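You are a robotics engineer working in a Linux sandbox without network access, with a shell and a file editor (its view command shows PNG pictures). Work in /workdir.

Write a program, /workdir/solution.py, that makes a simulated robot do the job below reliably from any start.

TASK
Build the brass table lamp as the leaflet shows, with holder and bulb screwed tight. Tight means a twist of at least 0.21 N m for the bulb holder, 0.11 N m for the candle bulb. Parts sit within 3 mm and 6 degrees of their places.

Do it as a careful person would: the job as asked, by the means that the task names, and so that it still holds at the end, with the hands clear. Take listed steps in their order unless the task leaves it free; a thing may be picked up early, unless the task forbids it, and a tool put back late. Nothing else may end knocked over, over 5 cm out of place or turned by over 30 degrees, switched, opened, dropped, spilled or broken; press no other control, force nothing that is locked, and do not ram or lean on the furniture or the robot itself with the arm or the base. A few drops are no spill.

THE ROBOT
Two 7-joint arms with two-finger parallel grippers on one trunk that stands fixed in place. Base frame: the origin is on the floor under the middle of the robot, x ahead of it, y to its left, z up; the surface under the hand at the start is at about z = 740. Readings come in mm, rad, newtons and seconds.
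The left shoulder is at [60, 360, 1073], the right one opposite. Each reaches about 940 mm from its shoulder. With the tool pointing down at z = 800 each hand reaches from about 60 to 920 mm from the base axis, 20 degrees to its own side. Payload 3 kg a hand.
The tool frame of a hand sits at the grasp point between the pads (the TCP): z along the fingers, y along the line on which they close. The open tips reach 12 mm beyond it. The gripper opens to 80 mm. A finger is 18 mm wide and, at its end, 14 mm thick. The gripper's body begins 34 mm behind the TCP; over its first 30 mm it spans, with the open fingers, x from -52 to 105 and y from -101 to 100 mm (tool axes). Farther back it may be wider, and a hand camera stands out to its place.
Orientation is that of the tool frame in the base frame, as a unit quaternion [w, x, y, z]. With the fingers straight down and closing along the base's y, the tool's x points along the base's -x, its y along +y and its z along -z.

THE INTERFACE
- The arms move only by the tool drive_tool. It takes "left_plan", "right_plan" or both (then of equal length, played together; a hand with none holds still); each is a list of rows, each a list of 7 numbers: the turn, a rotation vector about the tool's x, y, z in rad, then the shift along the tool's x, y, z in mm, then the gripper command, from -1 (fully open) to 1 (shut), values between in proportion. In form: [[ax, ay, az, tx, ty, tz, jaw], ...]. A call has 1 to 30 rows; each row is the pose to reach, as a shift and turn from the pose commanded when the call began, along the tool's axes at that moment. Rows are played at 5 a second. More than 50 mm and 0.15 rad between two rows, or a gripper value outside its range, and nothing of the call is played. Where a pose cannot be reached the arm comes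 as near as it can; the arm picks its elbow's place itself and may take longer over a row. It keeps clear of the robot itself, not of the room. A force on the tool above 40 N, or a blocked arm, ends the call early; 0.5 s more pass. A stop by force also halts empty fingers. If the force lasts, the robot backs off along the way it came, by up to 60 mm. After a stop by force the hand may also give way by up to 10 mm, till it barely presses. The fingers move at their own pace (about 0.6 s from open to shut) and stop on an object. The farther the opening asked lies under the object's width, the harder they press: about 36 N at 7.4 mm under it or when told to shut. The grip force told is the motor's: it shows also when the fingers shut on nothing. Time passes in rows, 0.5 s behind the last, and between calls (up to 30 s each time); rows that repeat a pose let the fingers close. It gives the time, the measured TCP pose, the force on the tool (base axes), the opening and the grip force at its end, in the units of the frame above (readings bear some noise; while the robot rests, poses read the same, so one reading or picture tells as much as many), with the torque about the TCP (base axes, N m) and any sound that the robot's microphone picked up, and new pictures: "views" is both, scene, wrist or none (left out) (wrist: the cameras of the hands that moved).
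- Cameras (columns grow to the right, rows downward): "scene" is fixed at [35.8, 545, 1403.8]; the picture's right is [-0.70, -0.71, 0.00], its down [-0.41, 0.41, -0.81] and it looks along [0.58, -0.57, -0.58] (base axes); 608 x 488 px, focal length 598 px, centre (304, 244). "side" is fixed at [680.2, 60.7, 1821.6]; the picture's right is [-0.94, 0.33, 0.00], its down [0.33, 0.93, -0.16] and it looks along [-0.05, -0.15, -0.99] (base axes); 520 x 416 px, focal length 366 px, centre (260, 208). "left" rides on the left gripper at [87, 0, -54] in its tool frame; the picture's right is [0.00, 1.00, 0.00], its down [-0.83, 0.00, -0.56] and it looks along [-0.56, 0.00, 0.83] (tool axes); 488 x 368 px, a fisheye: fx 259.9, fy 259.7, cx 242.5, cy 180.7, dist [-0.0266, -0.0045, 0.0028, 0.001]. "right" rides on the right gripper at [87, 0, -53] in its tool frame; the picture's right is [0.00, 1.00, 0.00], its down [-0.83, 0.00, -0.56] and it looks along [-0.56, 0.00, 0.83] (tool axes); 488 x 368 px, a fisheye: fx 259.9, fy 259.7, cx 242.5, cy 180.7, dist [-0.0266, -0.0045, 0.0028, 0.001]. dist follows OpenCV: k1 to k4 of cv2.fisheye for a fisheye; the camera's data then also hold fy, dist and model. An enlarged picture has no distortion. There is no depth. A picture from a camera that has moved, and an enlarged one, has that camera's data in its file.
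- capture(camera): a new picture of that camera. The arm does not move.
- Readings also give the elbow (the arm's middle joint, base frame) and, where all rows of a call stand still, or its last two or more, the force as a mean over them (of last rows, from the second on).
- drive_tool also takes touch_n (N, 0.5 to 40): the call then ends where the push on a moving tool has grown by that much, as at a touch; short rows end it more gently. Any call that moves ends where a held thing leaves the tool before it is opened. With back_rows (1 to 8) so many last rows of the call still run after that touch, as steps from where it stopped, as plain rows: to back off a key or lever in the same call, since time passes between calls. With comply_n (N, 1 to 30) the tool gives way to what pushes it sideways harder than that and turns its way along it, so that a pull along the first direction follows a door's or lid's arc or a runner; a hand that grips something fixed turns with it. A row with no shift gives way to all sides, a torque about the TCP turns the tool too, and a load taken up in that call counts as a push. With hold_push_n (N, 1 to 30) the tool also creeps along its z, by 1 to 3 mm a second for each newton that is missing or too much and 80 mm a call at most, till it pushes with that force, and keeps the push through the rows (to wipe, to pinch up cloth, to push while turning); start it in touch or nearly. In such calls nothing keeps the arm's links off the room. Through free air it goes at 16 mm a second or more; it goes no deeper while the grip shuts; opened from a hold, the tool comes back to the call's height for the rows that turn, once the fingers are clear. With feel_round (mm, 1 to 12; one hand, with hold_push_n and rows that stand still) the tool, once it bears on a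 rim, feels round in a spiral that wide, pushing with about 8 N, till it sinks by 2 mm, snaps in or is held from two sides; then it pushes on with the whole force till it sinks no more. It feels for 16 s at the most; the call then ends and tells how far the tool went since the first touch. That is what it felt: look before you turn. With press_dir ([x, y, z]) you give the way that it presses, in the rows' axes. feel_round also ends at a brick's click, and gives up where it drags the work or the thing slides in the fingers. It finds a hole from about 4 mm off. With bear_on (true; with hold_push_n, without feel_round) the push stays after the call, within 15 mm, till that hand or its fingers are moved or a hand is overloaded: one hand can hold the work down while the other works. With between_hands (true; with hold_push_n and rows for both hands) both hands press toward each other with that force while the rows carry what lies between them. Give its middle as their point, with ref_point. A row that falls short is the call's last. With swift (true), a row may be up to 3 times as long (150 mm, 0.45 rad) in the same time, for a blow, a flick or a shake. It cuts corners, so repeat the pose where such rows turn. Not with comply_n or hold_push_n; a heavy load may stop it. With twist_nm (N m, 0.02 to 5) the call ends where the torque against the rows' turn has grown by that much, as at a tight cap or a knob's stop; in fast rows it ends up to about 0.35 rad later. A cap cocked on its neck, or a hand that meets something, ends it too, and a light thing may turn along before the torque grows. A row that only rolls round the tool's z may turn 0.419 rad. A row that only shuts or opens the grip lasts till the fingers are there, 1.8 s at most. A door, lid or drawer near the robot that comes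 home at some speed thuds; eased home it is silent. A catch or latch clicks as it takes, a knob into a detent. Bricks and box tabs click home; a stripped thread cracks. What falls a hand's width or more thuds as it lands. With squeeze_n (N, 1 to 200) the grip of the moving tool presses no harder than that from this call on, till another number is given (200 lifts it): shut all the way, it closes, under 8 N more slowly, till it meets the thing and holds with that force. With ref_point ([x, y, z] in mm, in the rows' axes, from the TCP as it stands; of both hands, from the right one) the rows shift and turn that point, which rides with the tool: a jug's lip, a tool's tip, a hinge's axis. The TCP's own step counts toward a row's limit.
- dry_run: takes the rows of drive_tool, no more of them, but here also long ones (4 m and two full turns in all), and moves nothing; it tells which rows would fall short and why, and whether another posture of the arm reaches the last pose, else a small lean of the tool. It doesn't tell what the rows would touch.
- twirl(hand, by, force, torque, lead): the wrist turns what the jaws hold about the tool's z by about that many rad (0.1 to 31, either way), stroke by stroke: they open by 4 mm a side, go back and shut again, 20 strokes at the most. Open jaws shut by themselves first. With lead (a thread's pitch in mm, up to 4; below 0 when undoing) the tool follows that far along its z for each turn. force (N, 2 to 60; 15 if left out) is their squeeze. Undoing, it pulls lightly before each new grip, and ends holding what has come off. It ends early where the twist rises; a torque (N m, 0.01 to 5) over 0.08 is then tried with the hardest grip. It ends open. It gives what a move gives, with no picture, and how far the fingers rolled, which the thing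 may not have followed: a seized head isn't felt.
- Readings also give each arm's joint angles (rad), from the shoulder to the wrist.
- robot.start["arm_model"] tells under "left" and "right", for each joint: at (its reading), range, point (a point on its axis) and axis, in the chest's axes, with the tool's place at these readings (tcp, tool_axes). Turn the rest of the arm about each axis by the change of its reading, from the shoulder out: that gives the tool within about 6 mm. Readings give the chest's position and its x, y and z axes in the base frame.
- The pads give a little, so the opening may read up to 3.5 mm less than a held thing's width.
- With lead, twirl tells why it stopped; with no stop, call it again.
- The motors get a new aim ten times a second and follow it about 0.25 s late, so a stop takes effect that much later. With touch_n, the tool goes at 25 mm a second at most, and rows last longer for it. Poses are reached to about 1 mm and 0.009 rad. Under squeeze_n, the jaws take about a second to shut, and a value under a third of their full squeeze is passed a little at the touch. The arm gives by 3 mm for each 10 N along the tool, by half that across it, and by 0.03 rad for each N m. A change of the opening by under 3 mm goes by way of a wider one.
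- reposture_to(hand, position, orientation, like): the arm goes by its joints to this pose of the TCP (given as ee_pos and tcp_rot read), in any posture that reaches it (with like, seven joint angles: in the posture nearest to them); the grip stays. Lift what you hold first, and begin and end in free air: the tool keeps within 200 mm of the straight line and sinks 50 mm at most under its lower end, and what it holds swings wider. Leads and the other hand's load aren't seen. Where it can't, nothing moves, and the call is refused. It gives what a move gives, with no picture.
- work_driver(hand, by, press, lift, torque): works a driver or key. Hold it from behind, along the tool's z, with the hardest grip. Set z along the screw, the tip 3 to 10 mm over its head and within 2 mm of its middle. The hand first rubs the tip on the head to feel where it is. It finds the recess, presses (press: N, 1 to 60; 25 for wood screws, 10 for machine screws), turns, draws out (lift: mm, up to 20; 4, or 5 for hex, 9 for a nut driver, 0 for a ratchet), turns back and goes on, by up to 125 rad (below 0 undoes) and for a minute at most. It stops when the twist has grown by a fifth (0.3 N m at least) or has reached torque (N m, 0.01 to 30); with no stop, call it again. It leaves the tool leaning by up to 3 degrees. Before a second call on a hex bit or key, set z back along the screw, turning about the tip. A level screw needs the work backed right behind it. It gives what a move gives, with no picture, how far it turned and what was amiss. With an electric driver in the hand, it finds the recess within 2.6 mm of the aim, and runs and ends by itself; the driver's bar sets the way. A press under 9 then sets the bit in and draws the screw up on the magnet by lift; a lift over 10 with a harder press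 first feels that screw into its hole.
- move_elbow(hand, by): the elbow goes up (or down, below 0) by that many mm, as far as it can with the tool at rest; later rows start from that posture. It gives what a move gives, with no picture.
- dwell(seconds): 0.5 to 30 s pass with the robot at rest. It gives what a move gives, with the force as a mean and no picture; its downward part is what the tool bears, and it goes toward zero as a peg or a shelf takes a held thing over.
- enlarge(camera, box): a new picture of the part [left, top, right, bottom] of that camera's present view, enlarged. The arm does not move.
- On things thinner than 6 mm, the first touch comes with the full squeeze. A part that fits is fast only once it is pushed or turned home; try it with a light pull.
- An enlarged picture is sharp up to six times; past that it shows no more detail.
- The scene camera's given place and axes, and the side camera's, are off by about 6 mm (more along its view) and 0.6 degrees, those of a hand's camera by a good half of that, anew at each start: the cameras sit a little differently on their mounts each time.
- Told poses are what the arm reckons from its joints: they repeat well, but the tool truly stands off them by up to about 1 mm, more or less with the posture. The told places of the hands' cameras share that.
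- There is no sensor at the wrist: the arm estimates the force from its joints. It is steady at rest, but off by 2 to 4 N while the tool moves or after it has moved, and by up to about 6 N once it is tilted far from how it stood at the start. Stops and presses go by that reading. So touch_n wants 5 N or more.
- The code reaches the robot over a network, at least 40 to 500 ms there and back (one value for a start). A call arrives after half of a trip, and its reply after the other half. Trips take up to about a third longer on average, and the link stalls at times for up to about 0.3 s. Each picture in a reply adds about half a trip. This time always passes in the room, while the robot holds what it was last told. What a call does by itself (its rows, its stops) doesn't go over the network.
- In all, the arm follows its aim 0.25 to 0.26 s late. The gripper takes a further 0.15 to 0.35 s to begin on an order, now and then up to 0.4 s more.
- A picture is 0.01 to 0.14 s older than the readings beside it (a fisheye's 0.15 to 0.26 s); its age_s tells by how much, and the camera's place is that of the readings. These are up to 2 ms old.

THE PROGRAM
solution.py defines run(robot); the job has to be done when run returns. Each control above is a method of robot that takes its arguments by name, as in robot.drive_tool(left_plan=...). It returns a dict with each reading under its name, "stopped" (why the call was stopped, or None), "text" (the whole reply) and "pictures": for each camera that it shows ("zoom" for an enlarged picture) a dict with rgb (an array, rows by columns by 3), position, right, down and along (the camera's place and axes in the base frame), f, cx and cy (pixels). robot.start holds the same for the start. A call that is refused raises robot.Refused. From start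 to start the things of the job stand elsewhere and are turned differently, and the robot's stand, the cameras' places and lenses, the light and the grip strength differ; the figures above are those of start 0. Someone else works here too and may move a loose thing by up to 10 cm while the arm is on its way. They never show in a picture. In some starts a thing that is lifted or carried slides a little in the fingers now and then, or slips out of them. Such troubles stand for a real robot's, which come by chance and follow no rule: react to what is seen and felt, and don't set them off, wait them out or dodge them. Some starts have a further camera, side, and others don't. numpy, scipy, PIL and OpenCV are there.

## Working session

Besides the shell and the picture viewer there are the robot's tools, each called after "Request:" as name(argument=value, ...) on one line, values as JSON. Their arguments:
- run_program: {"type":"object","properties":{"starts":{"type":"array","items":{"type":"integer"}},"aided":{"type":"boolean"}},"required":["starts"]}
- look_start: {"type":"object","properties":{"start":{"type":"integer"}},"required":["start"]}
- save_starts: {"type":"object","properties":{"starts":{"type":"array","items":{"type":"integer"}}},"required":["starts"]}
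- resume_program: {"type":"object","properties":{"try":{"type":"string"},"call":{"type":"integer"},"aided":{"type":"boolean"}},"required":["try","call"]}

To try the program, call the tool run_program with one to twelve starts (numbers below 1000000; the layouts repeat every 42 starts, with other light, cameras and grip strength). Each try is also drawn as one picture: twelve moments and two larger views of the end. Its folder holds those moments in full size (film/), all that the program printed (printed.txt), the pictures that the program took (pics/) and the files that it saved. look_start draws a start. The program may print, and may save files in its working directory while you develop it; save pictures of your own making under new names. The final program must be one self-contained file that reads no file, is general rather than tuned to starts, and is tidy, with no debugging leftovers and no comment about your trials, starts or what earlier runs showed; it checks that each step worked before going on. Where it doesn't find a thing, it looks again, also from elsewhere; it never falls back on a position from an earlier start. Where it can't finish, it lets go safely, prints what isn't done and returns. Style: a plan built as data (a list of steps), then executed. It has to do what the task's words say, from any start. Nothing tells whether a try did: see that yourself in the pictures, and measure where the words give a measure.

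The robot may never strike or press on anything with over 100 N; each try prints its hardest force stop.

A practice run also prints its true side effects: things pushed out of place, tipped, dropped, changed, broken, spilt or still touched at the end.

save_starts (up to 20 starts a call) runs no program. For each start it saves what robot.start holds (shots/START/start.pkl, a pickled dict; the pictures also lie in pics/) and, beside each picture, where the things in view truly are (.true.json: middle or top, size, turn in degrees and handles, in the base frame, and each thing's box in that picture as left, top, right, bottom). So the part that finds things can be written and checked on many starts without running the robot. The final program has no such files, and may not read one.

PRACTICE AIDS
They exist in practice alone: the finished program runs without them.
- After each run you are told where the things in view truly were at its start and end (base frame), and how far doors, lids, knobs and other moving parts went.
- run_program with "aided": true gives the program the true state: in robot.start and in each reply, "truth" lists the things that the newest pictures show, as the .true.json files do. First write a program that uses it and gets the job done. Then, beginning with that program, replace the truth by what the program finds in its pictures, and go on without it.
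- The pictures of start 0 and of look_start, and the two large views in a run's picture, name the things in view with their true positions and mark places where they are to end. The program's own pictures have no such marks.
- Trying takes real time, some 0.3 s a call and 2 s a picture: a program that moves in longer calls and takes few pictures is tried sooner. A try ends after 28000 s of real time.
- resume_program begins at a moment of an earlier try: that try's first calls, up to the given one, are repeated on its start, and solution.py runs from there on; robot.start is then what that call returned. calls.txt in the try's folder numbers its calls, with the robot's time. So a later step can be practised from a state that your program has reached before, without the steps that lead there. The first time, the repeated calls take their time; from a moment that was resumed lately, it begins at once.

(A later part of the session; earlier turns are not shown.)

```bash
cd /workdir/dev; cat src/20_view.py; sed -n 1,43p src/30_find.py; sed -n 99,200p src/30_find.py
```

```text
# --------------------------------------------------------------------------- pictures

@dataclass
class Camera:
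    mount: Pose                 # its place in the tool's frame
    grey: np.ndarray = None     # the colour in which it shows the table


class View:
    """One picture of a hand camera, with the tool's pose when it was taken."""

    def __init__(self, picture, source, tool, gap):
        self.rgb = picture["rgb"]
        self.source, self.tool, self.gap = source, tool, gap
        self.focal = np.array([picture["f"], picture.get("fy", picture["f"])])
        self.centre = np.array([picture["cx"], picture["cy"]])
        self.dist = picture.get("dist")
        self.levels = [self.rgb.astype(np.float32)]

    @property
    def camera(self):
        return self.tool * self.source.mount

    def project(self, points):
        q = self.camera.inward(points)
        if self.dist is None:
            return q[..., :2] / np.maximum(q[..., 2:], 1) * self.focal + self.centre
        r = np.maximum(np.linalg.norm(q[..., :2], axis=-1, keepdims=True), 1e-9)
        theta = np.arctan2(r, q[..., 2:])
        bent = theta * (1 + sum(k * theta ** (2 * i + 2) for i, k in enumerate(self.dist)))
        return q[..., :2] / r * bent * self.focal + self.centre

    def rays(self, pixels):
        """Directions, in the base frame, in which these pixels look."""
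        q = (pixels - self.centre) / self.focal
        if self.dist is None:
            return unit(np.concatenate([q, np.ones_like(q[..., :1])], -1)) @ self.camera.R.T
        theta = bent = np.maximum(np.linalg.norm(q, axis=-1, keepdims=True), 1e-9)
        for _ in range(4):
            theta = bent / (1 + sum(k * theta ** (2 * i + 2) for i, k in enumerate(self.dist)))
        return np.concatenate([q / bent * np.sin(theta), np.cos(theta)], -1) @ self.camera.R.T

    def scale(self, point):
        """Pixels per millimetre at a point."""
        offset = point - self.camera.p
        across = unit(np.cross(offset, self.camera.R[:, 1]))
        return float(np.linalg.norm(self.project(point + across) - self.project(point)))

    @cached_property
    def depth(self):
        """For each pixel, how far away the hand itself is (infinite where it does not show)."""
        rows, columns = np.indices(self.rgb.shape[:2])
        pixels = np.stack([columns, rows], -1)[::2, ::2] + 1.0
        rays = self.rays(pixels) @ self.tool.R + 1e-9
        depth = np.full(rays.shape[:2], np.inf, np.float32)
        for box in finger_boxes(self.gap) + [PALM]:
            low, high = ((np.array(box[end::2]) - self.source.mount.p) / rays for end in (0, 1))
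            enter, leave = np.minimum(low, high).max(-1), np.maximum(low, high).min(-1)
            depth = np.where((enter < leave) & (enter > 0), np.minimum(depth, enter), depth)
        if self.dist is not None:
            depth[np.linalg.norm(pixels - self.centre, axis=-1) > 255] = 0
        return cv2.erode(depth[rows // 2, columns // 2], np.ones((5, 5)))

    def sees(self, points, pixels):
        """Whether points fall inside the picture, clear of the hand."""
        height, width = self.rgb.shape[:2]
        inside = ((pixels > 2) & (pixels < [width - 3, height - 3])).all(-1)
        u, v = np.clip(pixels, 0, [width - 1, height - 1]).astype(int).T
        return inside & (self.depth[v, u] > np.linalg.norm(points - self.camera.p, axis=-1) + 8)

    def sample(self, pixels, step):
        """Colours at these places, from a copy of the picture that suits steps of this length."""
        level = int(np.clip(np.round(np.log2(max(step, 1))), 0, 4))
        while len(self.levels) <= level:
            self.levels.append(cv2.pyrDown(self.levels[-1]))
        at = ((pixels - 0.5) / 2 ** level).astype(np.float32)
        return cv2.remap(self.levels[level], at, None, cv2.INTER_LINEAR, borderMode=cv2.BORDER_REPLICATE)

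    @cached_property
    def colours(self):
        """For each colour, how likely each pixel is to show it."""
        smooth = cv2.GaussianBlur(self.levels[0], (0, 0), 1.5 if self.dist is None else 0.8)
        red, green, blue = np.moveaxis(np.log((smooth + 4) / (self.source.grey + 4)), -1, 0)
        tint = np.stack([red - green, blue - green, green], -1)
        odds = {name: (1 + (((tint - mean) / spread) ** 2).sum(-1) / 5) ** -4 / np.prod(spread)
                for name, (mean, spread) in COLOURS.items()}
        total = sum(odds.values())
        odds["black"] += 0.7 * odds["brown"]        # glossy black mirrors the wood under it
        return {name: (odd / total).astype(np.float32) for name, odd in odds.items()}

    def shows(self, colour, points):
        """Per point: evidence for the colour (-1 to 1), and whether the point is in sight (0 to 1)."""
        at = (self.project(points) - 0.5).astype(np.float32)
        clear = np.isinf(self.depth).astype(np.float32)
        return [cv2.remap(layer, at, None, cv2.INTER_LINEAR)
                for layer in (clear * (2 * self.colours[colour] - 1), clear)]


@dataclass
class Match:
    """Model edge points against the edges of one picture."""
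    points: np.ndarray      # base frame
    pulls: np.ndarray       # base-frame directions, square to the edge and to the line of sight
    misses: np.ndarray      # mm from each point to its edge, along its pull
    weights: np.ndarray     # 0 to 1: how clear that edge is


def match_edges(view, shape, pose, reach, screens=()):
    """Look for an edge within about `reach` mm of each edge point of a shape at a pose."""
    eye = view.camera.p
    points, tangents = shape.edges(pose.inward(eye))
    points, tangents = pose.outward(points), tangents @ pose.R.T
    seen = view.sees(points, view.project(points))
    for solid, place in screens:
        seen &= ~solid.hides(place.inward(points), place.inward(eye))
    if seen.sum() < 5:
        return Match(np.zeros((0, 3)), np.zeros((0, 3)), np.zeros(0), np.zeros(0))
    points, tangents = points[seen], tangents[seen]
    pixels = view.project(points)
    pulls = unit(np.cross(tangents, points - eye))
    along = unit(view.project(points + 0.1 * tangents) - pixels)
    across = along[:, ::-1] * [1, -1]
    gain = ((view.project(points + 0.1 * pulls) - pixels) * across).sum(1) * 10
    step = max(reach * np.median(np.abs(gain)) / 3, 0.7)
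    steps = np.arange(-9, 10) * step
    line = pixels[:, None] + steps[None, :, None] * across[:, None]
    strips = np.stack([view.sample(line + k * max(step, 1.5) * along[:, None], step) for k in (-1, 0, 1)])
    light = np.sqrt((strips.mean((0, 2, 3)) + 20) / 120)[:, None]
    normal = np.linalg.norm(strips[:, :, 2:].mean(0) - strips[:, :, :-2].mean(0), axis=-1)
    skew = np.linalg.norm(strips[2] - strips[0], axis=-1)[:, 1:-1]
    edge = np.maximum(normal - 0.6 * skew, 0) / light
    edge = np.maximum(edge - np.percentile(edge, 35, axis=1, keepdims=True), 0)
    steps = steps[1:-1]
    near = edge * np.exp(-0.5 * (steps / (3 * step)) ** 2)
    index = np.arange(len(steps))
    peak = near.argmax(1)
    bump = edge ** 2 * np.exp(-0.5 * ((index - peak[:, None]) / 1.5) ** 2) + 1e-9
    misses = (bump * steps).sum(1) / bump.sum(1) / gain
    strength = near.max(1) ** 2
    return Match(points, pulls, misses, strength / (strength + FAINT_EDGE ** 2))


@dataclass
class Fit:
    pose: Pose
    score: float            # the share of the shape's edges that the pictures bear out


def best_of(fits):
    return max(fits, key=lambda fit: fit.score)


def fit_pose(views, shape, pose, reaches, slack, screens=()):
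    """Move a shape onto its edges in the pictures, in steps that reach less and less far.

    `slack` is a function of the pose. It gives rows and values of further linear conditions on
    the step (shift of the middle in mm, turn about it in rad). Since the arm's readings are a
    little off, each view may see the shape shifted somewhat.
    """
    shifts = np.zeros((len(views), 3))
    size = 6 + shifts.size
    damping = np.r_[[0.05] * 3, [0.05 * shape.radius] * 3, [1.5] * shifts.size]
    for reach in reaches:
        middle = pose.outward(shape.middle)
        rows, values = slack(pose)
        rows = [np.diag(damping), np.pad(rows, ((0, 0), (0, shifts.size)))]
        values = [-damping * np.r_[np.zeros(6), shifts.ravel()], values]
        hits = []
        for i, view in enumerate(views):
            match = match_edges(view, shape, pose.shifted(shifts[i]), reach, screens)
            block = np.zeros((len(match.points), size))
            block[:, :3] = block[:, 6 + 3 * i:9 + 3 * i] = match.pulls
            block[:, 3:6] = np.cross(match.points - middle, match.pulls)
            weight = np.sqrt(match.weights / (1 + (match.misses / (0.6 * reach)) ** 2))
            rows.append(block * weight[:, None])
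            values.append(match.misses * weight)
            hits.extend(match.weights * np.exp(-(match.misses / reach) ** 2))
        step = np.linalg.lstsq(np.vstack(rows), np.concatenate(values), rcond=None)[0]
        R = turn(step[3:6]) @ pose.R
        pose = Pose(middle + step[:3] - R @ shape.middle, R)
        shifts += step[6:].reshape(-1, 3)
    return Fit(pose, sum(hits) / (len(hits) + 5))


def free(_pose):
    """No further conditions."""
    return np.zeros((0, 6)), np.zeros(0)


def standing(height, firmness=30.0):
    """Conditions for a thing that stands level with its origin at a height."""
    def slack(pose):
        rows = np.diag([0, 0, firmness, 3000, 3000, 0])
        return rows, rows @ np.r_[0, 0, height - pose.p[2], np.cross(pose.axis, Z)]
    return slack


def fit_mount(views, poses):
    """The camera's true place on the hand, from where each view sees the same upright thing."""
    told = views[0].source.mount
    seen = [view.camera.inverse() * pose for view, pose in zip(views, poses)]

    def mount(x):
        return Pose(told.p + x[:3], turn(x[3:6]) @ told.R)

    def misfit(x):
        placed = [view.tool * mount(x) * pose for view, pose in zip(views, seen)]
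        return np.concatenate([0.13 * x[:3], 65 * x[3:6]]
                              + [np.r_[pose.p - [*x[6:], TABLE], 130 * pose.axis[:2]] for pose in placed])

    return mount(least_squares(misfit, np.r_[np.zeros(6), poses[0].p[:2]], loss="soft_l1").x)


# --------------------------------------------------------------------------- finding things

def level_grid(xs, ys, z):
    return np.stack(np.meshgrid(xs, ys, [z], indexing="ij"), -1)[:, :, 0]


def table_grey(views):
    """The colour of the bare table: that of the paler half of the worktop's middle."""
    points = level_grid(np.arange(250, 800, 10.0), np.arange(-500, 500, 10.0), TABLE).reshape(-1, 3)
    pixels = [view.project(points) for view in views]
    colours = np.vstack([view.sample(at[None], 1)[0][view.sees(points, at)]
                         for view, at in zip(views, pixels)])
    saturation = np.ptp(colours, axis=1) / (colours.max(1) + 1)
    return np.median(colours[saturation < np.median(saturation) + 0.03], axis=0)


def worktop_grid(z):
    return level_grid(*(np.arange(low, high, 4.0) for low, high in zip(*WORKTOP)), z)


def table_bounds(views):
    """The table's corners of least and of greatest x and y, from the edges that run along it."""
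    grid = worktop_grid(TABLE)
    xs, ys = grid[:, 0, 0], grid[0, :, 1]
    steps, sight = 0.0, 1.0
    for view in views:
        seen = cv2.erode(view.shows("grey", grid)[1], np.ones((5, 5))) > 0.99
        tone = np.log(view.sample(view.project(grid), 1) + 4)
        steps += seen * np.linalg.norm([cv2.Sobel(tone, -1, 0, 1), cv2.Sobel(tone, -1, 1, 0)], axis=-1)
        sight += seen
    ahead, across = steps / sight
    near = xs[(xs < 360) & (np.median(ahead[:, np.abs(ys) < 450], axis=1) > 0.5)]
    sides = ys[(np.abs(ys) > 500) & (np.median(across[(xs > 400) & (xs < 900)], axis=0) > 0.8)]
    return (np.array([near.max(initial=xs[0]), sides[sides < 0].max(initial=ys[0])]),
            np.array([xs[-1], sides[sides > 0].min(initial=ys[-1])]))


def within(bounds, points, margin):
    return ((points[..., :2] > bounds[0] + margin) & (points[..., :2] < bounds[1] - margin)).all(-1)




def fit_sheet(views, shape, sighted):
    """The best fit of a flat thing to its edges, from starts all round some sighted poses."""
    shifts = 0.25 * shape.radius * np.array(list(product((0, -1, 1), (0, -1, 1), [0])))
    starts = sighted + [start for pose in sighted for shift in shifts
                        for start in shape.stances(pose.outward(shape.middle) + shift)[5:10:2]]
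    best = Fit(sighted[0], 0)
    for start in starts:
        if best.score < 0.6:
            best = best_of([best, fit_pose(views, shape, start, COARSE, standing(TABLE))])
    return best


def supported(shape):
    """Conditions for a part whose lowest point is about at the height of table and boards."""
    def slack(pose):
        lowest = pose.p[2] - shape.depth(pose.axis)
        return np.array([[0, 0, 0.1, 0, 0, 0]]), np.array([0.1 * (TABLE + BOARD / 2 - lowest)])
    return slack


def polish(views, shape, pose, slack, screens=()):
    """The best fit near a pose. Jolts shake it loose from edges that merely run near the right ones."""
    best = fit_pose(views, shape, pose, FINE, slack, screens)
    sight = pose.p - views[0].camera.p
    size = np.clip(shape.radius / 20, 0.7, 2)
    for jolt in np.random.default_rng(0).normal(size=(12, 7)):
        R = turn(0.04 * jolt[:3]) @ best.pose.R
        middle = best.pose.outward(shape.middle) + size * jolt[3:6] + 0.02 * jolt[6] * sight
        fit = fit_pose(views, shape, Pose(middle - R @ shape.middle, R), FINE, slack, screens)
        best = best_of([best, fit])
    return best


def identify(views, thing, place, screens=()):
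    """The pose of a part that close views show near a place, however it stands or lies."""
    shape, slack = thing.shape, supported(thing.shape)

    def judged(fit):
        return Fit(fit.pose, np.sqrt(fit.score * max(match_outline(views, thing, [fit.pose], 0)[0].score, 0)))

    leaning = [shape.resting(tilted(14, yaw), place, TABLE) for yaw in range(0, 360, 60)]
    ranked = match_outline(views, thing, shape.stances(place) + leaning, 25)
    poses = [fit.pose for fit in ranked
             if fit.score > ranked[0].score - 0.25 or abs(fit.pose.axis[2]) > 0.999]
    fits = [judged(fit_pose(views, shape, pose.shifted(floor * Z), ROUGH + FINE[3:6], slack, screens))
            for pose in poses for floor in (-BOARD / 2, BOARD / 2)]
    pose = best_of(fits).pose
    fit = judged(best_of(polish(views, shape, end, slack, screens) for end in (pose, shape.flipped(pose))))
    axis = -fit.pose.axis if shape.reversible and fit.pose.axis[2] < -0.5 else fit.pose.axis
    axis = Z if angle(axis, Z) < 3 else axis
    return Fit(Pose.along(fit.pose.outward(shape.middle) - axis * shape.middle[2], axis), fit.score)


def keeping(known):
    """Conditions for a part that has the height and the axis of a known pose."""
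    def slack(pose):
        rows = np.diag([0, 0, 2, 300, 300, 300])
        return rows, rows @ np.r_[0, 0, known.p[2] - pose.p[2], np.cross(pose.axis, known.axis)]
    return slack


def fit_held(views, shape, expected, tool):
    """The pose of a part between the pads, which may have slid and swung from where it is expected."""
    across = tool.R[:, 1]

    def slack(pose):
        shift = expected.outward(shape.middle) - pose.outward(shape.middle)
        swung = np.cross(pose.axis, expected.axis)
        rows = np.diag([0.3] * 3 + [15] * 3)
        return rows, rows @ np.r_[shift, swung]

    def fits(*slides):
        starts = [Pose(tool.p - slid * Z, turn(across * swung)) * expected.shifted(-tool.p)
                  for swung in (0, -0.15, 0.15) for slid in slides]
        return [fit_pose(views, shape, pose, ROUGH + FINE, slack) for pose in starts]

    fit = best_of(fits(0, 5))
    return fit if fit.score > RECOGNISED else best_of([fit, *fits(10, 15)])


def fit_mounted(views, shape, seat, screens):
    """The pose of a part that should sit at a place on the lamp, but may have stuck higher up."""
    fit = fit_pose(views, shape, seat, ROUGH + FINE, free, screens)
    if fit.score > RECOGNISED + 0.1:
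        return fit
    lifts = np.arange(0, max(TABLE + ROD_TOP - seat.p[2], 0) + 20, 6)
    return best_of([fit] + [fit_pose(views, shape, seat.shifted(lift * Z), (6,) + ROUGH + FINE, free, screens)
                            for lift in lifts])
```

```bash
cd /workdir/dev; cat src/40_arms.py
```

```text
# --------------------------------------------------------------------------- the arms

class Trouble(Exception):
    """Something went otherwise than planned."""


class Link:
    """The robot, with its newest readings."""

    def __init__(self, robot):
        self.robot = robot
        self.readings = dict(robot.start)

    def call(self, control, **arguments):
        try:
            reply = getattr(self.robot, control)(**arguments)
        except self.robot.Refused as refusal:
            raise Trouble(f"{control} was refused: {refusal}") from refusal
        self.readings.update(reply)
        return reply


def pointing(yaw, direction=-Z):
    """Axes of a tool that points in a direction, with its camera looking toward a yaw."""
    return swing(-Z, direction) @ turn(Z * np.radians(yaw)) @ np.diag([-1.0, 1.0, -1.0])


@dataclass(frozen=True, eq=False)
class Grip:
    part: Thing
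    held: Pose              # the part's pose in the tool's frame
    width: float            # the part's width between the pads
    opening: float          # how far the fingers open to take it and to let it go
    cost: float

    @property
    def axial(self):
        """Whether the part's axis is that of the tool, so that the wrist can screw it."""
        return angle(self.held.axis, -Z) < 3.5 and np.linalg.norm(self.held.inward(np.zeros(3))[:2]) < 1.5


class Hand:
    """One arm with its gripper and its camera."""

    def __init__(self, link, name, side):
        self.link, self.name, self.side = link, name, side
        start = link.readings
        self.shoulder = np.add(start["chest position"], start["arm_model"][name]["point"][0])
        self.lens = start["pictures"][name]
        axes = Rotation.from_matrix(np.column_stack([self.lens[key] for key in ("right", "down", "along")]))
        self.camera = Camera(self.pose.inverse() * Pose(np.array(self.lens["position"]), axes.as_matrix()))
        self.rest = Pose(np.array([380.0, 440 * side, 1100]), pointing(0))
        self.jaw = -1.0
        self.grip = None

    def reading(self, key):
        return np.array(self.link.readings[f"{self.name}_{key}"], float)

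    @property
    def pose(self):
        orientation = Rotation.from_quat(np.roll(self.reading("tcp_rot"), -1))
        return Pose(self.reading("ee_pos"), orientation.as_matrix())

    @property
    def gap(self):
        return float(self.reading("finger_gap"))

    # What the arm can do

    def easy_yaw(self, point):
        """The yaw at which the last joint is in the middle of its range, with the tool at a point."""
        x, y, _ = point - self.shoulder
        return np.degrees(np.arctan2(y, x)) - 45 * self.side

    def yaw(self, pose):
        """The tool's yaw, counted the way round that the last joint allows."""
        x, y, _ = swing(pose.axis, -Z) @ -pose.R[:, 0]
        easy = self.easy_yaw(pose.p)
        return easy + (np.degrees(np.arctan2(y, x)) - easy + 180) % 360 - 180

    def limb(self, pose):
        """Rough places of the last joint, the wrist and the elbow, with the tool at a pose."""
        last = pose.p - HAND_LENGTH * pose.axis
        hinge = unit(np.cross(Z, last - self.shoulder))
        slope = np.cross(hinge, Z) - 0.4 * Z
        wrist = last - WRIST_OFFSET * unit(slope - (slope @ pose.axis) * pose.axis)
        span = np.linalg.norm(wrist - self.shoulder)
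        toward = (wrist - self.shoulder) / span
        along = min((UPPER_ARM ** 2 - FOREARM ** 2 + span ** 2) / (2 * span), UPPER_ARM)
        aside = np.sqrt(max(UPPER_ARM ** 2 - along ** 2, 0))
        return last, wrist, self.shoulder + along * toward + aside * unit(np.cross(toward, hinge))

    def balls(self, pose):
        """Centres and radii of balls that cover the arm behind the gripper, however its wrist swings.

        The forearm joins the wrist by a plate on the side toward the robot's middle.
        """
        last, wrist, elbow = self.limb(pose)
        inward = self.side * unit(np.cross(pose.axis, last - wrist))
        balls = [(pose.p - 125 * pose.axis, 58), (pose.p - 165 * pose.axis, 70), (last, 58)]
        balls += [(last + turn(swung * pose.axis) @ (wrist + aside * inward - last), radius)
                  for swung in (-0.8, 0, 0.8) for aside, radius in ((0, 58), (78, 66))]
        balls += [(wrist + t * (elbow - wrist) + aside * inward, 70)
                  for t, aside in ((0.2, 0), (0.25, 60), (0.45, 25), (0.65, 0))]
        return tuple(map(np.array, zip(*balls)))

    def span(self, pose):
        return np.linalg.norm(self.limb(pose)[1] - self.shoulder)

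    def strain(self, pose):
        """How awkward a pose is for the arm; infinite if it is out of reach."""
        _, wrist, elbow = self.limb(pose)
        span = np.linalg.norm(wrist - self.shoulder)
        twist = abs(self.yaw(pose) - self.easy_yaw(pose.p))
        lean = angle(pose.axis, -Z)
        hinge = unit(np.cross(Z, wrist - self.shoulder))
        bend = pose.axis @ np.cross(hinge, unit(wrist - elbow))
        straight = bend < 0 or (lean > 40 and np.hypot(bend, pose.axis @ hinge) < 0.45)
        if not 215 < span < UPPER_ARM + FOREARM - 6 or twist > 140 or straight:
            return np.inf
        folding = np.exp((span - 700) / 15) + np.exp((240 - span) / 15)
        return (twist / 120) ** 4 + folding + lean / 20 * max(0.6 - bend, 0)

    def drawn_in(self, pose, span):
        """A pose moved on its level toward the shoulder, till the arm spans no more than so much."""
        x, y, z = self.limb(pose)[1] - self.shoulder
        excess = np.hypot(x, y) - np.sqrt(max(span ** 2 - z ** 2, 0))
        return pose.shifted(-max(excess, 0) * unit([x, y, 0]))

    def way(self, start, end, step=40.0):
        """Poses that lead from one pose to another, at most a step apart."""
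        yaws, axes = (self.yaw(start), self.yaw(end)), (start.axis, end.axis)
        turning = 1.15 * (abs(yaws[1] - yaws[0]) + angle(*axes))
        count = int(max(np.linalg.norm(end.p - start.p), 5 * turning) / step) + 1
        lean = rotvec(swing(*axes))
        return [Pose(start.p + t * (end.p - start.p),
                     pointing(np.interp(t, (0, 1), yaws), turn(t * lean) @ axes[0]))
                for t in np.arange(1, count + 1) / count]

    def plan(self, poses):
        """The rows that lead through these poses, as the argument of a call."""
        back = self.pose.inverse()
        steps = [back * pose for pose in poses]
        return {f"{self.name}_plan": [np.r_[rotvec(step.R), step.p, self.jaw].tolist() for step in steps]}

    def can_pass(self, stations):
        """Whether the robot itself finds these poses in reach, one after the other."""
        stations = [self.pose, *stations]
        poses = [pose for leg in zip(stations, stations[1:]) for pose in self.way(*leg, step=350)]
        return "every row is in reach" in self.link.call("dry_run", **self.plan(poses[:30]))["text"]

    # Moving

    def command(self, control, **arguments):
        """Make a call that moves the arm. If the held part is lost in it, the fingers open at once."""
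        reply, grip = self.link.call(control, **arguments), self.grip
        if grip and (self.gap < 0.5 * grip.width or "left the tool" in reply["text"]):
            self.open(grip.opening)
            raise Trouble(f"the {grip.part.name} has slipped from the fingers")
        if "leant on" in reply["text"]:
            raise Trouble(f"the {self.name} arm has touched something")
        return reply

    def drive(self, poses, **options):
        """One call that leads through a few poses and lets the arm settle at the last."""
        return self.command("drive_tool", **self.plan(poses + poses[-1:] * 2), views="none", **options)

    def is_at(self, pose):
        return self.pose.is_near(pose, 5, 3)

    def follow(self, poses, **options):
        """Drive through any number of poses. Tell whether the arm has come through."""
        batches = (poses[i:i + 20] for i in range(0, len(poses), 20))
        return all(not self.drive(batch, **options)["stopped"] and self.is_at(batch[-1]) for batch in batches)

    def travel(self, poses):
        if not self.follow(poses):
            raise Trouble(f"the {self.name} arm did not get through")

    def unwind(self):
        """Go to rest by the joints, which takes out the twists that they gather on long ways."""
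        orientation = np.roll(Rotation.from_matrix(self.rest.R).as_quat(), 1)
        self.command("reposture_to", hand=self.name, position=self.rest.p.tolist(),
                     orientation=orientation.tolist(), like=np.radians(REST_POSTURE).tolist())

    def move(self, goal, step=25.0):
        self.travel(self.way(self.pose, goal, step))

    def settle(self, goal):
        """Move to a pose close by, as exactly as the arm can."""
        for _ in range(5):
            self.move(goal, 10)
            if np.linalg.norm((self.pose.p - goal.p)[:2]) < 0.45:
                break

    def sink(self, goal, leeway):
        """Go down to a pose slowly, stopping at a touch. Tell whether the tool has come near enough.

        Forces are read with errors, so a touch counts only if it comes again at the same place.
        """
        direction, short = unit(goal.p - self.pose.p), np.inf
        for _ in range(6):
            self.follow(self.way(self.pose, goal, 5), touch_n=6)
            before, short = short, (goal.p - self.pose.p) @ direction
            if short < leeway or before - short < 1:
                break
        return short < leeway

    def feel_in(self):
        """Feel round for the hole or the pin that the held part has missed by a little."""
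        self.drive([self.pose], hold_push_n=7, feel_round=4, press_dir=(-Z @ self.pose.R).tolist())

    # Gripping

    def load(self, pose):
        """Shape and pose of what is held, if anything, with the tool at a pose."""
        return [(self.grip.part.shape, pose * self.grip.held)] if self.grip else []

    def holding_at(self, target):
        """The tool pose, turned as little as possible, in which the held part is at a target."""
        R = swing(self.pose.R @ self.grip.held.axis, target.axis) @ self.pose.R
        return Pose(target.p - R @ self.grip.held.p, R)

    def open(self, gap):
        self.grip, self.jaw = None, float(np.clip(1 - gap / 40, -1, 1))
        self.link.call("drive_tool", **self.plan([self.pose]), views="none")

    def shut(self, grip, force):
        """Close the fingers on a part; they open again unless they find it as wide as it should be."""
        self.jaw = 1.0
        reply = self.link.call("drive_tool", **self.plan([self.pose] * 2), views="none", squeeze_n=force)
        if reply["stopped"] or not -5 < self.gap - grip.width < 3:
            self.open(grip.opening)
            raise Trouble(f"the fingers do not close properly on the {grip.part.name}")
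        self.grip = grip

    # Screwing

    def twirl(self, by, lead, torque):
        """Spin a part along its thread, ending with the fingers open. Tell whether it has come home."""
        reply = self.link.call("twirl", hand=self.name, by=by, force=15, lead=lead, torque=torque)
        self.grip, self.jaw = None, 1 - self.gap / 40
        return "rose to the torque" in reply["text"]

    def nudge(self, degrees):
        """Turn the tool a little about its axis and read the twist against that."""
        self.drive([self.pose.rolled(degrees)])
        return self.reading("torque")[2]

    def tighten(self, grip, degrees, enough):
        """Turn a part on in small steps, bearing down on it. Give the greatest twist that it has borne.

        The arm reads twists with an offset and with much noise: the offset is taken with the
        fingers open, and three readings in a row count as one.
        """
        self.move(Pose(self.pose.p, pointing(self.easy_yaw(self.pose.p) + 25, self.pose.axis)), 40)
        idle = np.mean([self.nudge(degrees) for _ in range(6)][2:])
        twists, borne = [], 0.0
        self.shut(grip, 200)
        try:
            self.move(self.pose.shifted(-2.5 * Z))
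            while len(twists) < 12 and (borne < enough or len(twists) < 6):
                twists.append(self.nudge(degrees) - idle)
                borne = max(borne, sum(twists[-3:]) / 3)
        finally:
            self.open(grip.opening)
        self.move(self.pose.shifted(2.5 * Z))
        return borne

    # Looking

    def view(self, picture):
        return View(picture, self.camera, self.pose, self.gap)

    def wide_view(self):
        return self.view(self.link.call("capture", camera=self.name)["pictures"][self.name])

    def close_view(self, points, margin):
        """An enlarged picture of these points, with a margin of some millimetres round them."""
        lens = self.view(self.lens)
        pixels = lens.project(points)
        half = max(np.ptp(pixels, axis=0).max() / 2 + margin * lens.scale(points.mean(0)), 40)
        size = np.array(lens.rgb.shape[1::-1])
        half = min(half, size.min() / 2)
        centre = np.clip((pixels.min(0) + pixels.max(0)) / 2, half, size - half)
        box = np.r_[centre - half, centre + half].astype(int).tolist()
        return self.view(self.link.call("enlarge", camera=self.name, box=box)["pictures"]["zoom"])
```

```bash
cd /workdir/dev; cat src/50_plan.py
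```

```text
# --------------------------------------------------------------------------- choosing grips and paths

class Obstacles:
    """The things on the worktop, as the points of their surfaces."""
    FAR = 20.0

    def __init__(self, poses):
        self.things = list(poses)
        skins = [pose.outward(thing.shape.skin) for thing, pose in poses.items()] + [[[0, 0, 0]]]
        self.points = np.vstack(skins)
        self.owners = np.repeat(np.arange(len(skins)), [len(skin) for skin in skins])
        self.tree = cKDTree(self.points)

    def gaps(self, hand, pose, opening, grip=None):
        """How near the arm and its load come to each thing and, last, to the table (at most FAR)."""
        groups = [finger_boxes(opening), GRIPPER]
        if grip:
            corners = grip.held.outward(grip.part.shape.corners)
            groups.append([np.c_[corners.min(0), corners.max(0)].ravel()])
        centres, radii = hand.balls(pose)
        distances, nearest = self.tree.query(centres)
        gaps = np.full(self.owners[-1] + 1, self.FAR)
        np.minimum.at(gaps, self.owners[nearest], distances - radii)
        lowest = np.min(centres[:, 2] - radii)
        points = pose.inward(self.points)
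        for boxes in map(np.array, groups):
            low, high = boxes[:, ::2], boxes[:, 1::2]
            near = ((points > low.min(0) - self.FAR) & (points < high.max(0) + self.FAR)).all(1)
            np.minimum.at(gaps, self.owners[near], box_distance(points[near], boxes))
            lowest = min(lowest, pose.p[2] - box_depth(boxes, pose))
        gaps[-1] = min(lowest - TABLE, self.FAR)
        return gaps

    def risk(self, hand, pose, opening, handled):
        """A cost for how close the arm comes to things; it has to come close to the handled ones."""
        gaps = self.gaps(hand, pose, opening)
        comfort = [2.5 if thing in handled else 5 if thing in BOARDS else 14 for thing in self.things] + [5]
        return np.inf if gaps.min() < 1.8 else 8 * np.sum(np.maximum(1 - gaps / comfort, 0) ** 2)

    def entry(self, hand, pose, opening):
        """The side from which the hand can come to a pose: from above, else along its fingers, or None."""
        for side in (Z, -pose.axis):
            offsets = [8 * side, 16 * side] + [STAND_OFF * side + lift * Z for lift in (0, 10, 25, 50)]
            if all(self.gaps(hand, pose.shifted(offset), opening).min() > 1.8 for offset in offsets):
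                return side
        return None

    def route(self, hand, goal):
        """The lowest clear path for a hand: up, across, and down to a pose."""
        start, step = hand.pose, 30 if hand.grip else 40
        span = max(hand.span(start), hand.span(goal), 700)
        for height in np.arange(min(start.p[2], goal.p[2]), 1250, 20):
            stations = [start, *(end.shifted(Z * max(height - end.p[2], 0)) for end in (start, goal)), goal]
            up, across, down = ([hand.drawn_in(pose, span) for pose in hand.way(*leg, step)]
                                for leg in zip(stations, stations[1:]))
            if all(self.gaps(hand, pose, hand.gap, hand.grip).min() > 15 for pose in up[-1:] + across):
                return up + across + down
        raise Trouble(f"no clear path for the {hand.name} arm")


def cheapest(options, *extras):
    """Yield (cost, item) in order of cost: that listed in the options plus what the extras add.

    The extras take time, so they are worked out only for items that may still come first.
    """
    heap = [(cost, i, 0, item) for i, (cost, item) in enumerate(options)]
    heapq.heapify(heap)
    while heap and heap[0][0] < np.inf:
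        cost, i, stage, item = heapq.heappop(heap)
        if stage == len(extras):
            yield cost, item
        else:
            heapq.heappush(heap, (cost + extras[stage](item), i, stage + 1, item))


def first_in_reach(ranked, in_reach):
    """The first of some ranked items that passes the robot's own test of reach, or None."""
    return next((item for _, (_, item) in zip(range(40), ranked) if in_reach(item)), None)


@lru_cache(None)
def grips(part):
    """The ways to hold a part across its axis: where on it, how deep in the fingers, and at what tilt."""
    found, surface = [], part.shape.surface(2)
    ways = product(enumerate(part.holds), (3, 6, 9), range(-180, 180, 10))
    for (rank, (height, width)), depth, tilt in ways:
        axis = turn(Y * np.radians(tilt)) @ -Z
        held = Pose.along(depth * Z - height * axis, axis)
        skin = held.outward(surface)
        if box_distance(skin, finger_boxes(width + 3)).min() > 0.8 and box_distance(skin, GRIPPER).min() > 4:
            cost = 0.8 * rank + (depth / 9) ** 2 + 0.7 * (tilt != 0)
            found += [Grip(part, held, width, width + 14, cost), Grip(part, held, width, width + 8, cost + 1)]
    return found


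def end_grips(part):
    """The ways to hold a lying part by its two ends, which get it away from what it lies against."""
    length = part.shape.height
    return [Grip(part, Pose.along(depth * Z - length / 2 * axis, axis), length, length + play, 4 + depth / 9)
            for axis, depth, play in product((Y, -Y), (3, 6, 9), (8, 14, 20)) if length + play <= 80]


def holdings(part, pose):
    """The grips on a part, each with a cost and the pose that the part has once it is between the pads.

    Fingers that close on the ends of a part square it up, so they may come to it a little askew.
    """
    shape = part.shape
    poses = [Pose.along(pose.p, pose.axis), shape.flipped(pose)][:1 + shape.reversible]
    found = [(grip.cost, grip, target) for target in poses for grip in grips(part)]
    for askew in product((-1, 0, 1), repeat=2) if abs(pose.axis[2]) < 0.6 else ():
        level = Pose.along(pose.outward(shape.middle), pose.axis * [1, 1, 0])
        target = level * Pose(np.zeros(3), turn(np.r_[askew, 0] * 7 / shape.height))
        target = Pose.along(target.outward(-shape.middle), target.axis)
        found += [(grip.cost + 2 * np.abs(askew).sum(), grip, target) for grip in end_grips(part)]
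    return found


def tool_poses(target, grip, most, spacing):
    """Poses of a tool that holds its part at a target and leans at most so far, with a cost for leaning."""
    rolls = Rotation.from_euler("z", np.arange(0, 360, spacing)[:, None], degrees=True)
    axes = target.R @ rolls.as_matrix() @ grip.held.R.T
    leans = np.degrees(np.arccos(np.clip(-axes[:, 2, 2], -1, 1)))
    slopes = np.degrees(np.abs(axes[:, 2, 1]))
    costs = (leans / max(0.45 * most, 20)) ** 2 + (slopes / 8) ** 2
    return [(costs[i], Pose(target.p - axes[i] @ grip.held.p, axes[i]))
            for i in np.flatnonzero((leans <= most) & (slopes < 25))]


def hand_depth(pose):
    """How far the gripper's body and the wrist reach below the TCP."""
    return max(box_depth(GRIPPER, pose), 70 + 165 * pose.axis[2])


def headroom(grip):
    """How far the rod may reach beyond the held part's lower end before it meets the gripper."""
    lengths = np.arange(0, 200.0)
    sides = [grip.held.outward(np.outer(lengths, Z) + side * ROD_RADIUS * X) for side in (-1, 1)]
    blocked = np.min([box_distance(side, GRIPPER) for side in sides], axis=0) < 3.5
    return lengths[blocked].min(initial=np.inf)


@dataclass(frozen=True, eq=False)
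class Goal:
    """Where a part is to be put."""
    targets: list           # cost and pose of each place that will do
    hover: float            # the height at which the part is held over its place first
    lean: float             # how far the tool may lean there
    drop: float = 0.0       # how far above its place the part may be let go if need be
    rod: float = 0.0        # how far the rod reaches above the place
    beneath: tuple = ()     # the things that it is put on

    def least_rise(self, grip):
        """How far above its place the part must be let go, to slide down the rest of the rod."""
        return max(self.rod - headroom(grip), 0)

    def above(self, grip, pose):
        """The tool pose in which the part hovers over where it is in this one."""
        part = pose * grip.held
        return pose.shifted((self.hover - part.p[2] + grip.part.shape.depth(part.axis)) * Z)

    def placings(self, hand, grip, obstacles):
        """Ranked poses of the tool in which to let the part go."""
        least = self.least_rise(grip)
        rises = np.arange(least, max(least, self.drop) + 1, 15)
        options = [(cost + leaning + rise / (50 if self.rod else 10), pose.shifted(rise * Z))
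                   for cost, target in self.targets
                   for leaning, pose in tool_poses(target, grip, self.lean, 20)
                   for rise in rises if pose.p[2] + rise > TABLE + hand_depth(pose)]
        return cheapest(options, hand.strain, lambda pose: hand.strain(self.above(grip, pose)),
                        lambda pose: obstacles.risk(hand, pose, grip.opening, self.beneath))


Pick = namedtuple("Pick", "hand grip tool")


def choose_pick(hands, part, pose, goal, obstacles, shunned, reaches):
    """Hand, grip and tool pose with which a part can be taken and brought to a goal, or None.

    Tool poses like the shunned ones, which have failed before, are taken last.
    """
    refused = {hand: [] for hand in hands}      # tool poses at the goal that proved out of reach

    @lru_cache(None)
    def placing(hand, grip):
        fresh = ((cost, end) for cost, end in goal.placings(hand, grip, obstacles)
                 if not any(end.is_near(other, 60, 15) for other in refused[hand]))
        return next(fresh, (np.inf, None))

    def awkwardness(pick):
        hand, _, tool = pick
        failures = sum(abs(tool.R[:, 1] @ other.R[:, 1]) > 0.9 and np.linalg.norm(tool.p - other.p) < 12
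                       for other in shunned)
        return max(hand.strain(tool), hand.strain(tool.shifted(80 * Z))) + 5 * failures

    def risk(pick):
        return obstacles.risk(pick.hand, pick.tool, pick.grip.opening, [part])

    def in_reach(pick):
        hand, grip, tool = pick
        above, end = tool.shifted(100 * Z), placing(hand, grip)[1]
        if end is None or obstacles.entry(hand, tool, grip.opening) is None:
            return False
        if reaches(hand, [above, tool, above, goal.above(grip, end), end]):
            return True
        if reaches(hand, [above, tool]):
            refused[hand].append(end)
            placing.cache_clear()
        return False

    options = [(effort + cost + 2 * (hand.side * pose.p[1] < -120), Pick(hand, grip, tool))
               for (effort, grip, target), hand in product(holdings(part, pose), hands)
               for cost, tool in tool_poses(target, grip, 60, 10)]
    ranked = cheapest(options, awkwardness, risk, lambda pick: placing(pick.hand, pick.grip)[0])
    return first_in_reach(ranked, in_reach)


def free_places(part, obstacles, bounds, near):
    """A few places on the bare table, in reach of both arms, with room round them, and a cost for each."""
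    grid = level_grid(np.arange(340, 721, 10.0), np.arange(-320, 321, 10.0), TABLE).reshape(-1, 3)
    size = max(part.shape.radius, part.shape.middle[2])
    room = cKDTree(obstacles.points[:, :2]).query(grid[:, :2])[0] - size
    cost = np.exp((60 - room) / 25) + np.linalg.norm(grid - near, axis=1) / 400 + np.abs(grid[:, 1]) / 200
    cost[(room < 12) | ~within(bounds, grid, size + 60)] = np.inf
    places = []
    while len(places) < 6 and cost.min() < np.inf:
        places.append((cost.min(), grid[cost.argmin()]))
        cost[np.linalg.norm(grid - places[-1][1], axis=1) < 70] = np.inf
    return places


def table_goals(part, places):
    """How a part may be put down to be gripped anew: so that it comes to stand, or else to lie."""
    def goal(tilts, drop):
        axes = [(4 * rank, tilted(tilt, yaw)) for rank, tilt in enumerate(tilts)
                for yaw in range(0, 360, 45 if tilt else 360)]
        targets = [(cost + extra, part.shape.resting(axis, place, TABLE))
                   for cost, place in places for extra, axis in axes]
        return Goal(targets, TABLE + 25 + drop, 85, drop)

    tipping, lying = part.shape.tipping_tilt, part.shape.lying_tilts[0]
    if tipping > 60:
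        return [goal([0], 0), goal([0.5 * tipping, 0.75 * tipping, 0.97 * tipping], 30), goal([lying], 0)]
    return [goal([0, 0.45 * tipping], 0), goal([lying, lying + 8], 15)]


def viewpoints(hand, point, yaws, sidesteps=(0,)):
    """Tool poses from which the hand's camera looks at a point, or to one side of it, each with a cost."""
    outward = unit((point - hand.shoulder) * [1, 1, 0])
    options = []
    for (cost, yaw), lean, distance, aside in product(yaws, (0, 0.25, 0.5), (230, 300, 370), sidesteps):
        R = pointing(hand.easy_yaw(point) + yaw, unit(lean * outward - Z))
        camera = Pose(np.zeros(3), R) * hand.camera.mount
        options.append((cost + 2 * lean + distance / 100 + abs(aside) / 100,
                        Pose(point - distance * camera.axis - camera.p + aside * R[:, 1], R)))
    return options
```

```bash
cd /workdir/dev; sed -n 1,330p src/60_work.py
```

```text
# --------------------------------------------------------------------------- the work

@dataclass(frozen=True)
class Thread:
    """How a part is screwed."""
    lead: float             # mm a turn
    play: float             # how far above its seat the part stands before it is turned
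    tight: float            # the twist that the task asks for, N m
    nudge: float            # degrees by which it is tightened between two readings


@dataclass(frozen=True)
class Step:
    """One step of the plan: a method of Workshop, and what it is to work on."""
    title: str
    action: object
    part: Thing = None
    seat: float = 0.0       # height of the part's lower end over the table, in the finished lamp
    thread: Thread = None
    leeway: float = 2.6     # how far off its place the part may seem to be


class Workshop:
    """The two hands, what is known of the worktop, and the things that can be done there."""

    def __init__(self, robot):
        self.link = Link(robot)
        self.hands = [Hand(self.link, "left", 1), Hand(self.link, "right", -1)]
        self.bounds = WORKTOP
        self.poses = {}         # where each thing is that is known and not in a hand
        self.lamp = [FOOT]      # what the lamp consists of so far
        self.shunned = []       # tool poses in which the present part could not be taken
        self.delivered = False  # whether the present part may be on the lamp already
        self.spun = False       # whether the last attempt has spun it home on its thread
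        self.elsewhere = 0      # how far aside from the usual places the present attempt looks from

    # Getting about

    def obstacles(self):
        return Obstacles(self.poses)

    def make_way(self, hand):
        self.park(next(other for other in self.hands if other is not hand))

    def go(self, hand, goal):
        self.make_way(hand)
        hand.travel(self.obstacles().route(hand, goal))

    def reaches(self, hand, stations):
        self.make_way(hand)
        return hand.can_pass(stations)

    def park(self, hand):
        """Take a hand to rest. An arm whose joints do not let it follow the path goes on by them."""
        if not hand.is_at(hand.rest):
            if not hand.follow(self.obstacles().route(hand, hand.rest)) and self.link.readings["stopped"]:
                raise Trouble(f"the {hand.name} arm has met something")
            hand.unwind()

    def nearest_hand(self, point):
        return min(self.hands, key=lambda hand: np.linalg.norm(point - hand.shoulder))

    def laden_hand(self):
        return next((hand for hand in self.hands if hand.grip), None)

    # Looking

    def screens(self, thing, hand=None):
        """The solids that may hide a thing."""
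        solids = [(other.shape, pose) for other, pose in self.poses.items()
                  if other is not thing and isinstance(other.shape, Solid)
                  and np.linalg.norm((pose.p - self.poses[thing].p)[:2]) < 200]
        return solids + (hand.load(hand.pose) if hand else [])

    def choose_view(self, hand, thing, options):
        """The best of some tool poses from which to look at a thing, or None."""
        obstacles, lens = self.obstacles(), hand.view(hand.lens)
        points = self.poses[thing].outward(thing.shape.corners)
        screens = [] if thing is FOOT else self.screens(thing)

        def extra(pose):
            if np.isinf(hand.strain(pose)) or obstacles.gaps(hand, pose, hand.gap, hand.grip).min() < 12:
                return np.inf
            lens.tool = pose
            seen = lens.sees(points, lens.project(points))
            for solid, place in screens + hand.load(pose):
                seen &= ~solid.hides(place.inward(points), place.inward(lens.camera.p))
            return hand.strain(pose) + 20 * (1 - seen.mean()) ** 2

        return first_in_reach(cheapest(options, extra), lambda pose: self.reaches(hand, [pose]))

    def look_round(self, hand, thing, sides, point=None):
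        """Bring the hand's camera to look at a thing from some sides in turn, pausing at each."""
        point = self.poses[thing].outward(thing.shape.middle) if point is None else point
        if hand.yaw(hand.pose) > hand.easy_yaw(point):
            sides = sides[::-1]
        for side in sides:
            yaws = [(abs(off) / 30, side + off + 25 * self.elsewhere) for off in (-30, -15, 0, 15, 30)]
            pose = self.choose_view(hand, thing, viewpoints(hand, point, yaws))
            if pose:
                self.go(hand, pose)
                yield

    def outline(self, *things):
        return np.vstack([self.poses[thing].outward(thing.shape.corners) for thing in things])

    def survey(self):
        """Wide pictures of the whole worktop."""
        views, shift = [], 80 * self.elsewhere
        for hand in sorted(self.hands, key=lambda hand: -np.linalg.norm(hand.pose.p - hand.rest.p)):
            for x, y, pitch in SURVEY:
                R = pointing(0, turn(Y * np.radians(pitch)) @ -Z)
                self.go(hand, Pose([x, (y + shift) * hand.side, 1140] - R @ hand.camera.mount.p, R))
                views.append(hand.wide_view())
            if hand.camera.grey is None:
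                hand.camera.grey = table_grey(views[-len(SURVEY):])
        return views

    def middle(self, thing):
        return self.poses[thing].outward(thing.shape.middle)

    def covers(self, thing, points):
        """Whether these places are taken by a thing, or hidden behind it if it is the leaflet."""
        if thing is LEAFLET:
            x, y, _ = np.moveaxis(self.poses[thing].inward(points), -1, 0)
            return (x > 0) & (np.abs(y) < 215 + 0.5 * x)
        return np.linalg.norm((points - self.middle(thing))[..., :2], axis=-1) < thing.shape.radius

    def has_room(self, thing, points, anywhere=False):
        """Whether a thing can be at these places: on the table and, as a rule, not where its like are."""
        room = within(self.bounds, points, np.array([8, 50]))
        for other in self.poses:
            alike = isinstance(other.shape, Sheet) == isinstance(thing.shape, Sheet) and not anywhere
            if other is not thing and (other is LEAFLET or alike):
                room &= ~self.covers(other, points)
        return room

    def search(self, views, thing, near=None, anywhere=False):
        """Where wide views show a thing, best first."""
        def allowed(points):
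            room = self.has_room(thing, points, anywhere)
            return room if near is None else room & (np.linalg.norm((points - near)[..., :2], axis=-1) < 140)

        fits = [fit for fit in sightings(views, thing, allowed)
                if fit.score > 0.1 and allowed(fit.pose.outward(thing.shape.middle))]
        if fits and isinstance(thing.shape, Sheet):
            return [fit_sheet(views, thing.shape, [fit.pose for fit in fits[:2]])]
        return fits

    def note(self, thing, pose):
        """Record where a thing is; what is mounted on the foot goes with it."""
        if thing is FOOT:
            pose = Pose.along([*pose.p[:2], TABLE], Z)
            for part in self.lamp[1:]:
                self.poses[part] = self.poses[part].shifted(pose.p - self.poses[FOOT].p)
        self.poses[thing] = pose

    def find_missing(self, views, things):
        """Note where wide views show those of some things that are not known, the surest finds first."""
        for least in (0.6, 0.4, 0):
            finds = [(fit, thing) for thing in things if thing not in self.poses
                     for fit in self.search(views, thing) if fit.score > least]
            for fit, thing in sorted(finds, key=lambda find: -find[0].score):
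                if thing not in self.poses and self.has_room(thing, fit.pose.outward(thing.shape.middle)):
                    self.note(thing, fit.pose)

    def recheck(self, views, things):
        """Follow those things that wide views show better elsewhere, both by colour and by edges."""
        def edges(thing, pose):
            return fit_pose(views, thing.shape, pose, WIDE, keeping(pose)).score

        for thing in things:
            pose, middle = self.poses[thing], self.middle(thing)[None]
            if sum(view.sees(middle, view.project(middle))[0] for view in views) >= min(len(views), 2):
                score = match_outline(views, thing, [pose], 5)[0].score
                for fit in self.search(views, thing, middle[0])[:1] if score < 0.3 else []:
                    if fit.score > score + 0.15 and edges(thing, fit.pose) > edges(thing, pose):
                        self.note(thing, fit.pose)

    def unmounted(self, but=None):
        return [thing for thing in self.poses if thing is not but and thing not in self.lamp[1:]]

    def on_lamp(self, part):
        return part in self.poses and np.linalg.norm((self.middle(part) - self.poses[FOOT].p)[:2]) < 15

    def confirm(self, part, pose):
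        """Look closely at a place where a part may be. Tell whether it is there, and note how it lies."""
        self.poses[part] = pose
        place = self.middle(part)
        rivals = [other for other in self.unmounted(but=part) if other.holds and self.covers(other, place)]
        rivals = {other: self.poses.pop(other) for other in rivals}
        hand, close, wide = self.nearest_hand(place), [], []
        reach = np.linalg.norm([part.shape.radius, part.shape.middle[2]])
        for _ in self.look_round(hand, part, (-85, 0, 85)):
            close.append(hand.close_view(place + reach * np.vstack([np.eye(3), -np.eye(3)]), 15))
            wide.append(hand.wide_view())
        screens = self.screens(part)
        fits = {thing: identify(close, thing, place, screens) for thing in (part, *rivals) if close}
        del self.poses[part]
        self.poses.update(rivals)
        if not fits or best_of(fits.values()) is not fits[part] or fits[part].score < IDENTIFIED:
            return False
        self.poses = {thing: known for thing, known in self.poses.items() if thing not in rivals}
        self.poses[part] = fits[part].pose
        self.recheck(wide, [thing for thing in self.unmounted(but=part)
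                            if np.linalg.norm(self.middle(thing) - place) < 330])
        return True

    def locate(self, part):
        """Find out exactly where a loose part is: where it was last seen, or else anywhere."""
        if self.on_lamp(part) or (part in self.poses and self.confirm(part, self.poses[part])):
            return
        views, tried = self.survey(), []
        self.recheck(views, self.unmounted())
        for anywhere in (False, True):
            for fit in self.search(views, part, anywhere=anywhere):
                place = fit.pose.outward(part.shape.middle)
                if all(np.linalg.norm(place - other) > 15 for other in tried):
                    tried.append(place)
                    if self.confirm(part, fit.pose):
                        return self.find_missing(views, [other for other in PARTS if other not in self.lamp])
        self.delivered = True
        raise Trouble(f"the {part.name} is not to be seen")

    def calibrate(self, hand):
        """Find the camera's true place on the hand from how it sees the foot from several sides."""
        known, sides, fits = self.poses[FOOT], (-110, -55, 0, 55, 110), []
        views = [hand.close_view(self.outline(FOOT), 15) for _ in self.look_round(hand, FOOT, sides)]
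        for view in views:
            fit = fit_pose([view], FOOT.shape, known, COARSE + (1.5, 1), standing(TABLE, 0.1))
            fits.append(fit_pose([view], FOOT.shape, fit.pose, FINE[2:], free))
        good = [(view, fit.pose) for view, fit in zip(views, fits) if fit.score > 0.3]
        if len(good) < 3:
            raise Trouble("the foot is not where it was")
        hand.camera.mount = fit_mount(*zip(*good))
        self.note(FOOT, fit_pose(views, FOOT.shape, known, COARSE + FINE, standing(TABLE)).pose)

    def get_bearings(self, _step):
        """Set up the cameras and find out where everything is."""
        self.poses.clear()
        views = self.survey()
        self.bounds = table_bounds(views)
        for things in ([LEAFLET], [FOOT]):
            self.find_missing(views, things)
        if FOOT not in self.poses:
            raise Trouble("the foot is not to be seen")
        for hand in self.hands[::-1]:
            self.calibrate(hand)
        views = self.survey()
        self.poses.pop(LEAFLET, None)
        for things in ([LEAFLET], [PEG_BOARD], [PARTS_BOARD], PARTS):
            self.find_missing(views, things)

    # Taking parts and putting them down

    def table_goals(self, part, near):
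        return table_goals(part, free_places(part, self.obstacles(), self.bounds, near))

    def aim(self, hand, part):
        """By how much a part is off its known place, as the hand sees it from just above."""
        pose, views = self.poses[part], [hand.close_view(self.outline(part), 10)]
        fit = best_of(fit_pose(views, part.shape, pose, reaches, keeping(pose), self.screens(part))
                      for reaches in (FINE, ROUGH + FINE))
        if fit.score < 0.25 or np.linalg.norm(fit.pose.p - pose.p) > 5:
            raise Trouble(f"the {part.name} is not where it was")
        return (fit.pose.p - pose.p) * [1, 1, 0]

    def grasp(self, part, goals, loose=True):
        """Grip a part whose pose is known in a way that suits the first possible of some goals.

        Give the hand that holds it, or None if there is no such way.
        """
        obstacles, pose = self.obstacles(), self.poses[part]
        picks = (choose_pick(self.hands, part, pose, goal, obstacles, self.shunned, self.reaches)
                 for goal in goals)
        hand, grip, tool = next(filter(None, picks), (None,) * 3)
        if not hand:
            return None
        side = obstacles.entry(hand, tool, grip.opening)
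        hand.open(grip.opening)
        self.shunned.append(tool)
        self.go(hand, tool.shifted(STAND_OFF * side))
        if loose:
            tool = tool.shifted(self.aim(hand, part))
        hand.move(tool.shifted((STAND_OFF - 4) * side))
        if not hand.sink(tool, 2):
            raise Trouble(f"the fingers met something beside the {part.name}")
        hand.settle(tool)
        hand.shut(grip, part.squeeze)
        self.shunned.clear()
        del self.poses[part]
        return hand

    def take(self, part, goals):
        hand = self.grasp(part, goals)
        if hand:
            hand.move(hand.pose.shifted(25 * Z), 10)
        return hand

    def make_room(self, part):
        """Move aside a loose part that stands so near that it may keep the fingers from this one."""
        tree = cKDTree(self.poses[part].outward(part.shape.skin))
        gaps = {other: tree.query(self.outline(other))[0].min() for other in self.unmounted(but=part)
                if other.holds and not self.on_lamp(other)}
        for other in sorted((other for other in gaps if gaps[other] < 90), key=gaps.get):
            self.locate(other)
            hand = self.take(other, self.table_goals(other, self.poses[other].p))
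            if hand:
                return self.put_down(hand)
        raise Trouble(f"there is no way to take the {part.name}")

    def measure_grip(self, hand):
        """See how the part really sits in the fingers. Small offsets are partly errors of the picture."""
        shape, held, tool = hand.grip.part.shape, hand.grip.held, hand.pose
        fit = fit_held([hand.close_view((tool * held).outward(shape.corners), 8)], shape, tool * held, tool)
        if fit.score > 0.2:
            seen = tool.inverse() * fit.pose
            offset = seen.outward(shape.middle) - held.outward(shape.middle)
            doubt = np.array([0.35, 0.2, 1]) * np.exp(-(np.linalg.norm(offset) / 2.5) ** 4)
            hand.grip = replace(hand.grip, held=seen.shifted(-doubt * offset))

    def choose_placing(self, hand, goal):
        ranked = goal.placings(hand, hand.grip, self.obstacles())
        return first_in_reach(ranked, lambda pose: self.reaches(hand, [goal.above(hand.grip, pose), pose]))

    def let_go(self, hand):
        """Open the fingers and rise clear of the part."""
        part = hand.grip.part
```

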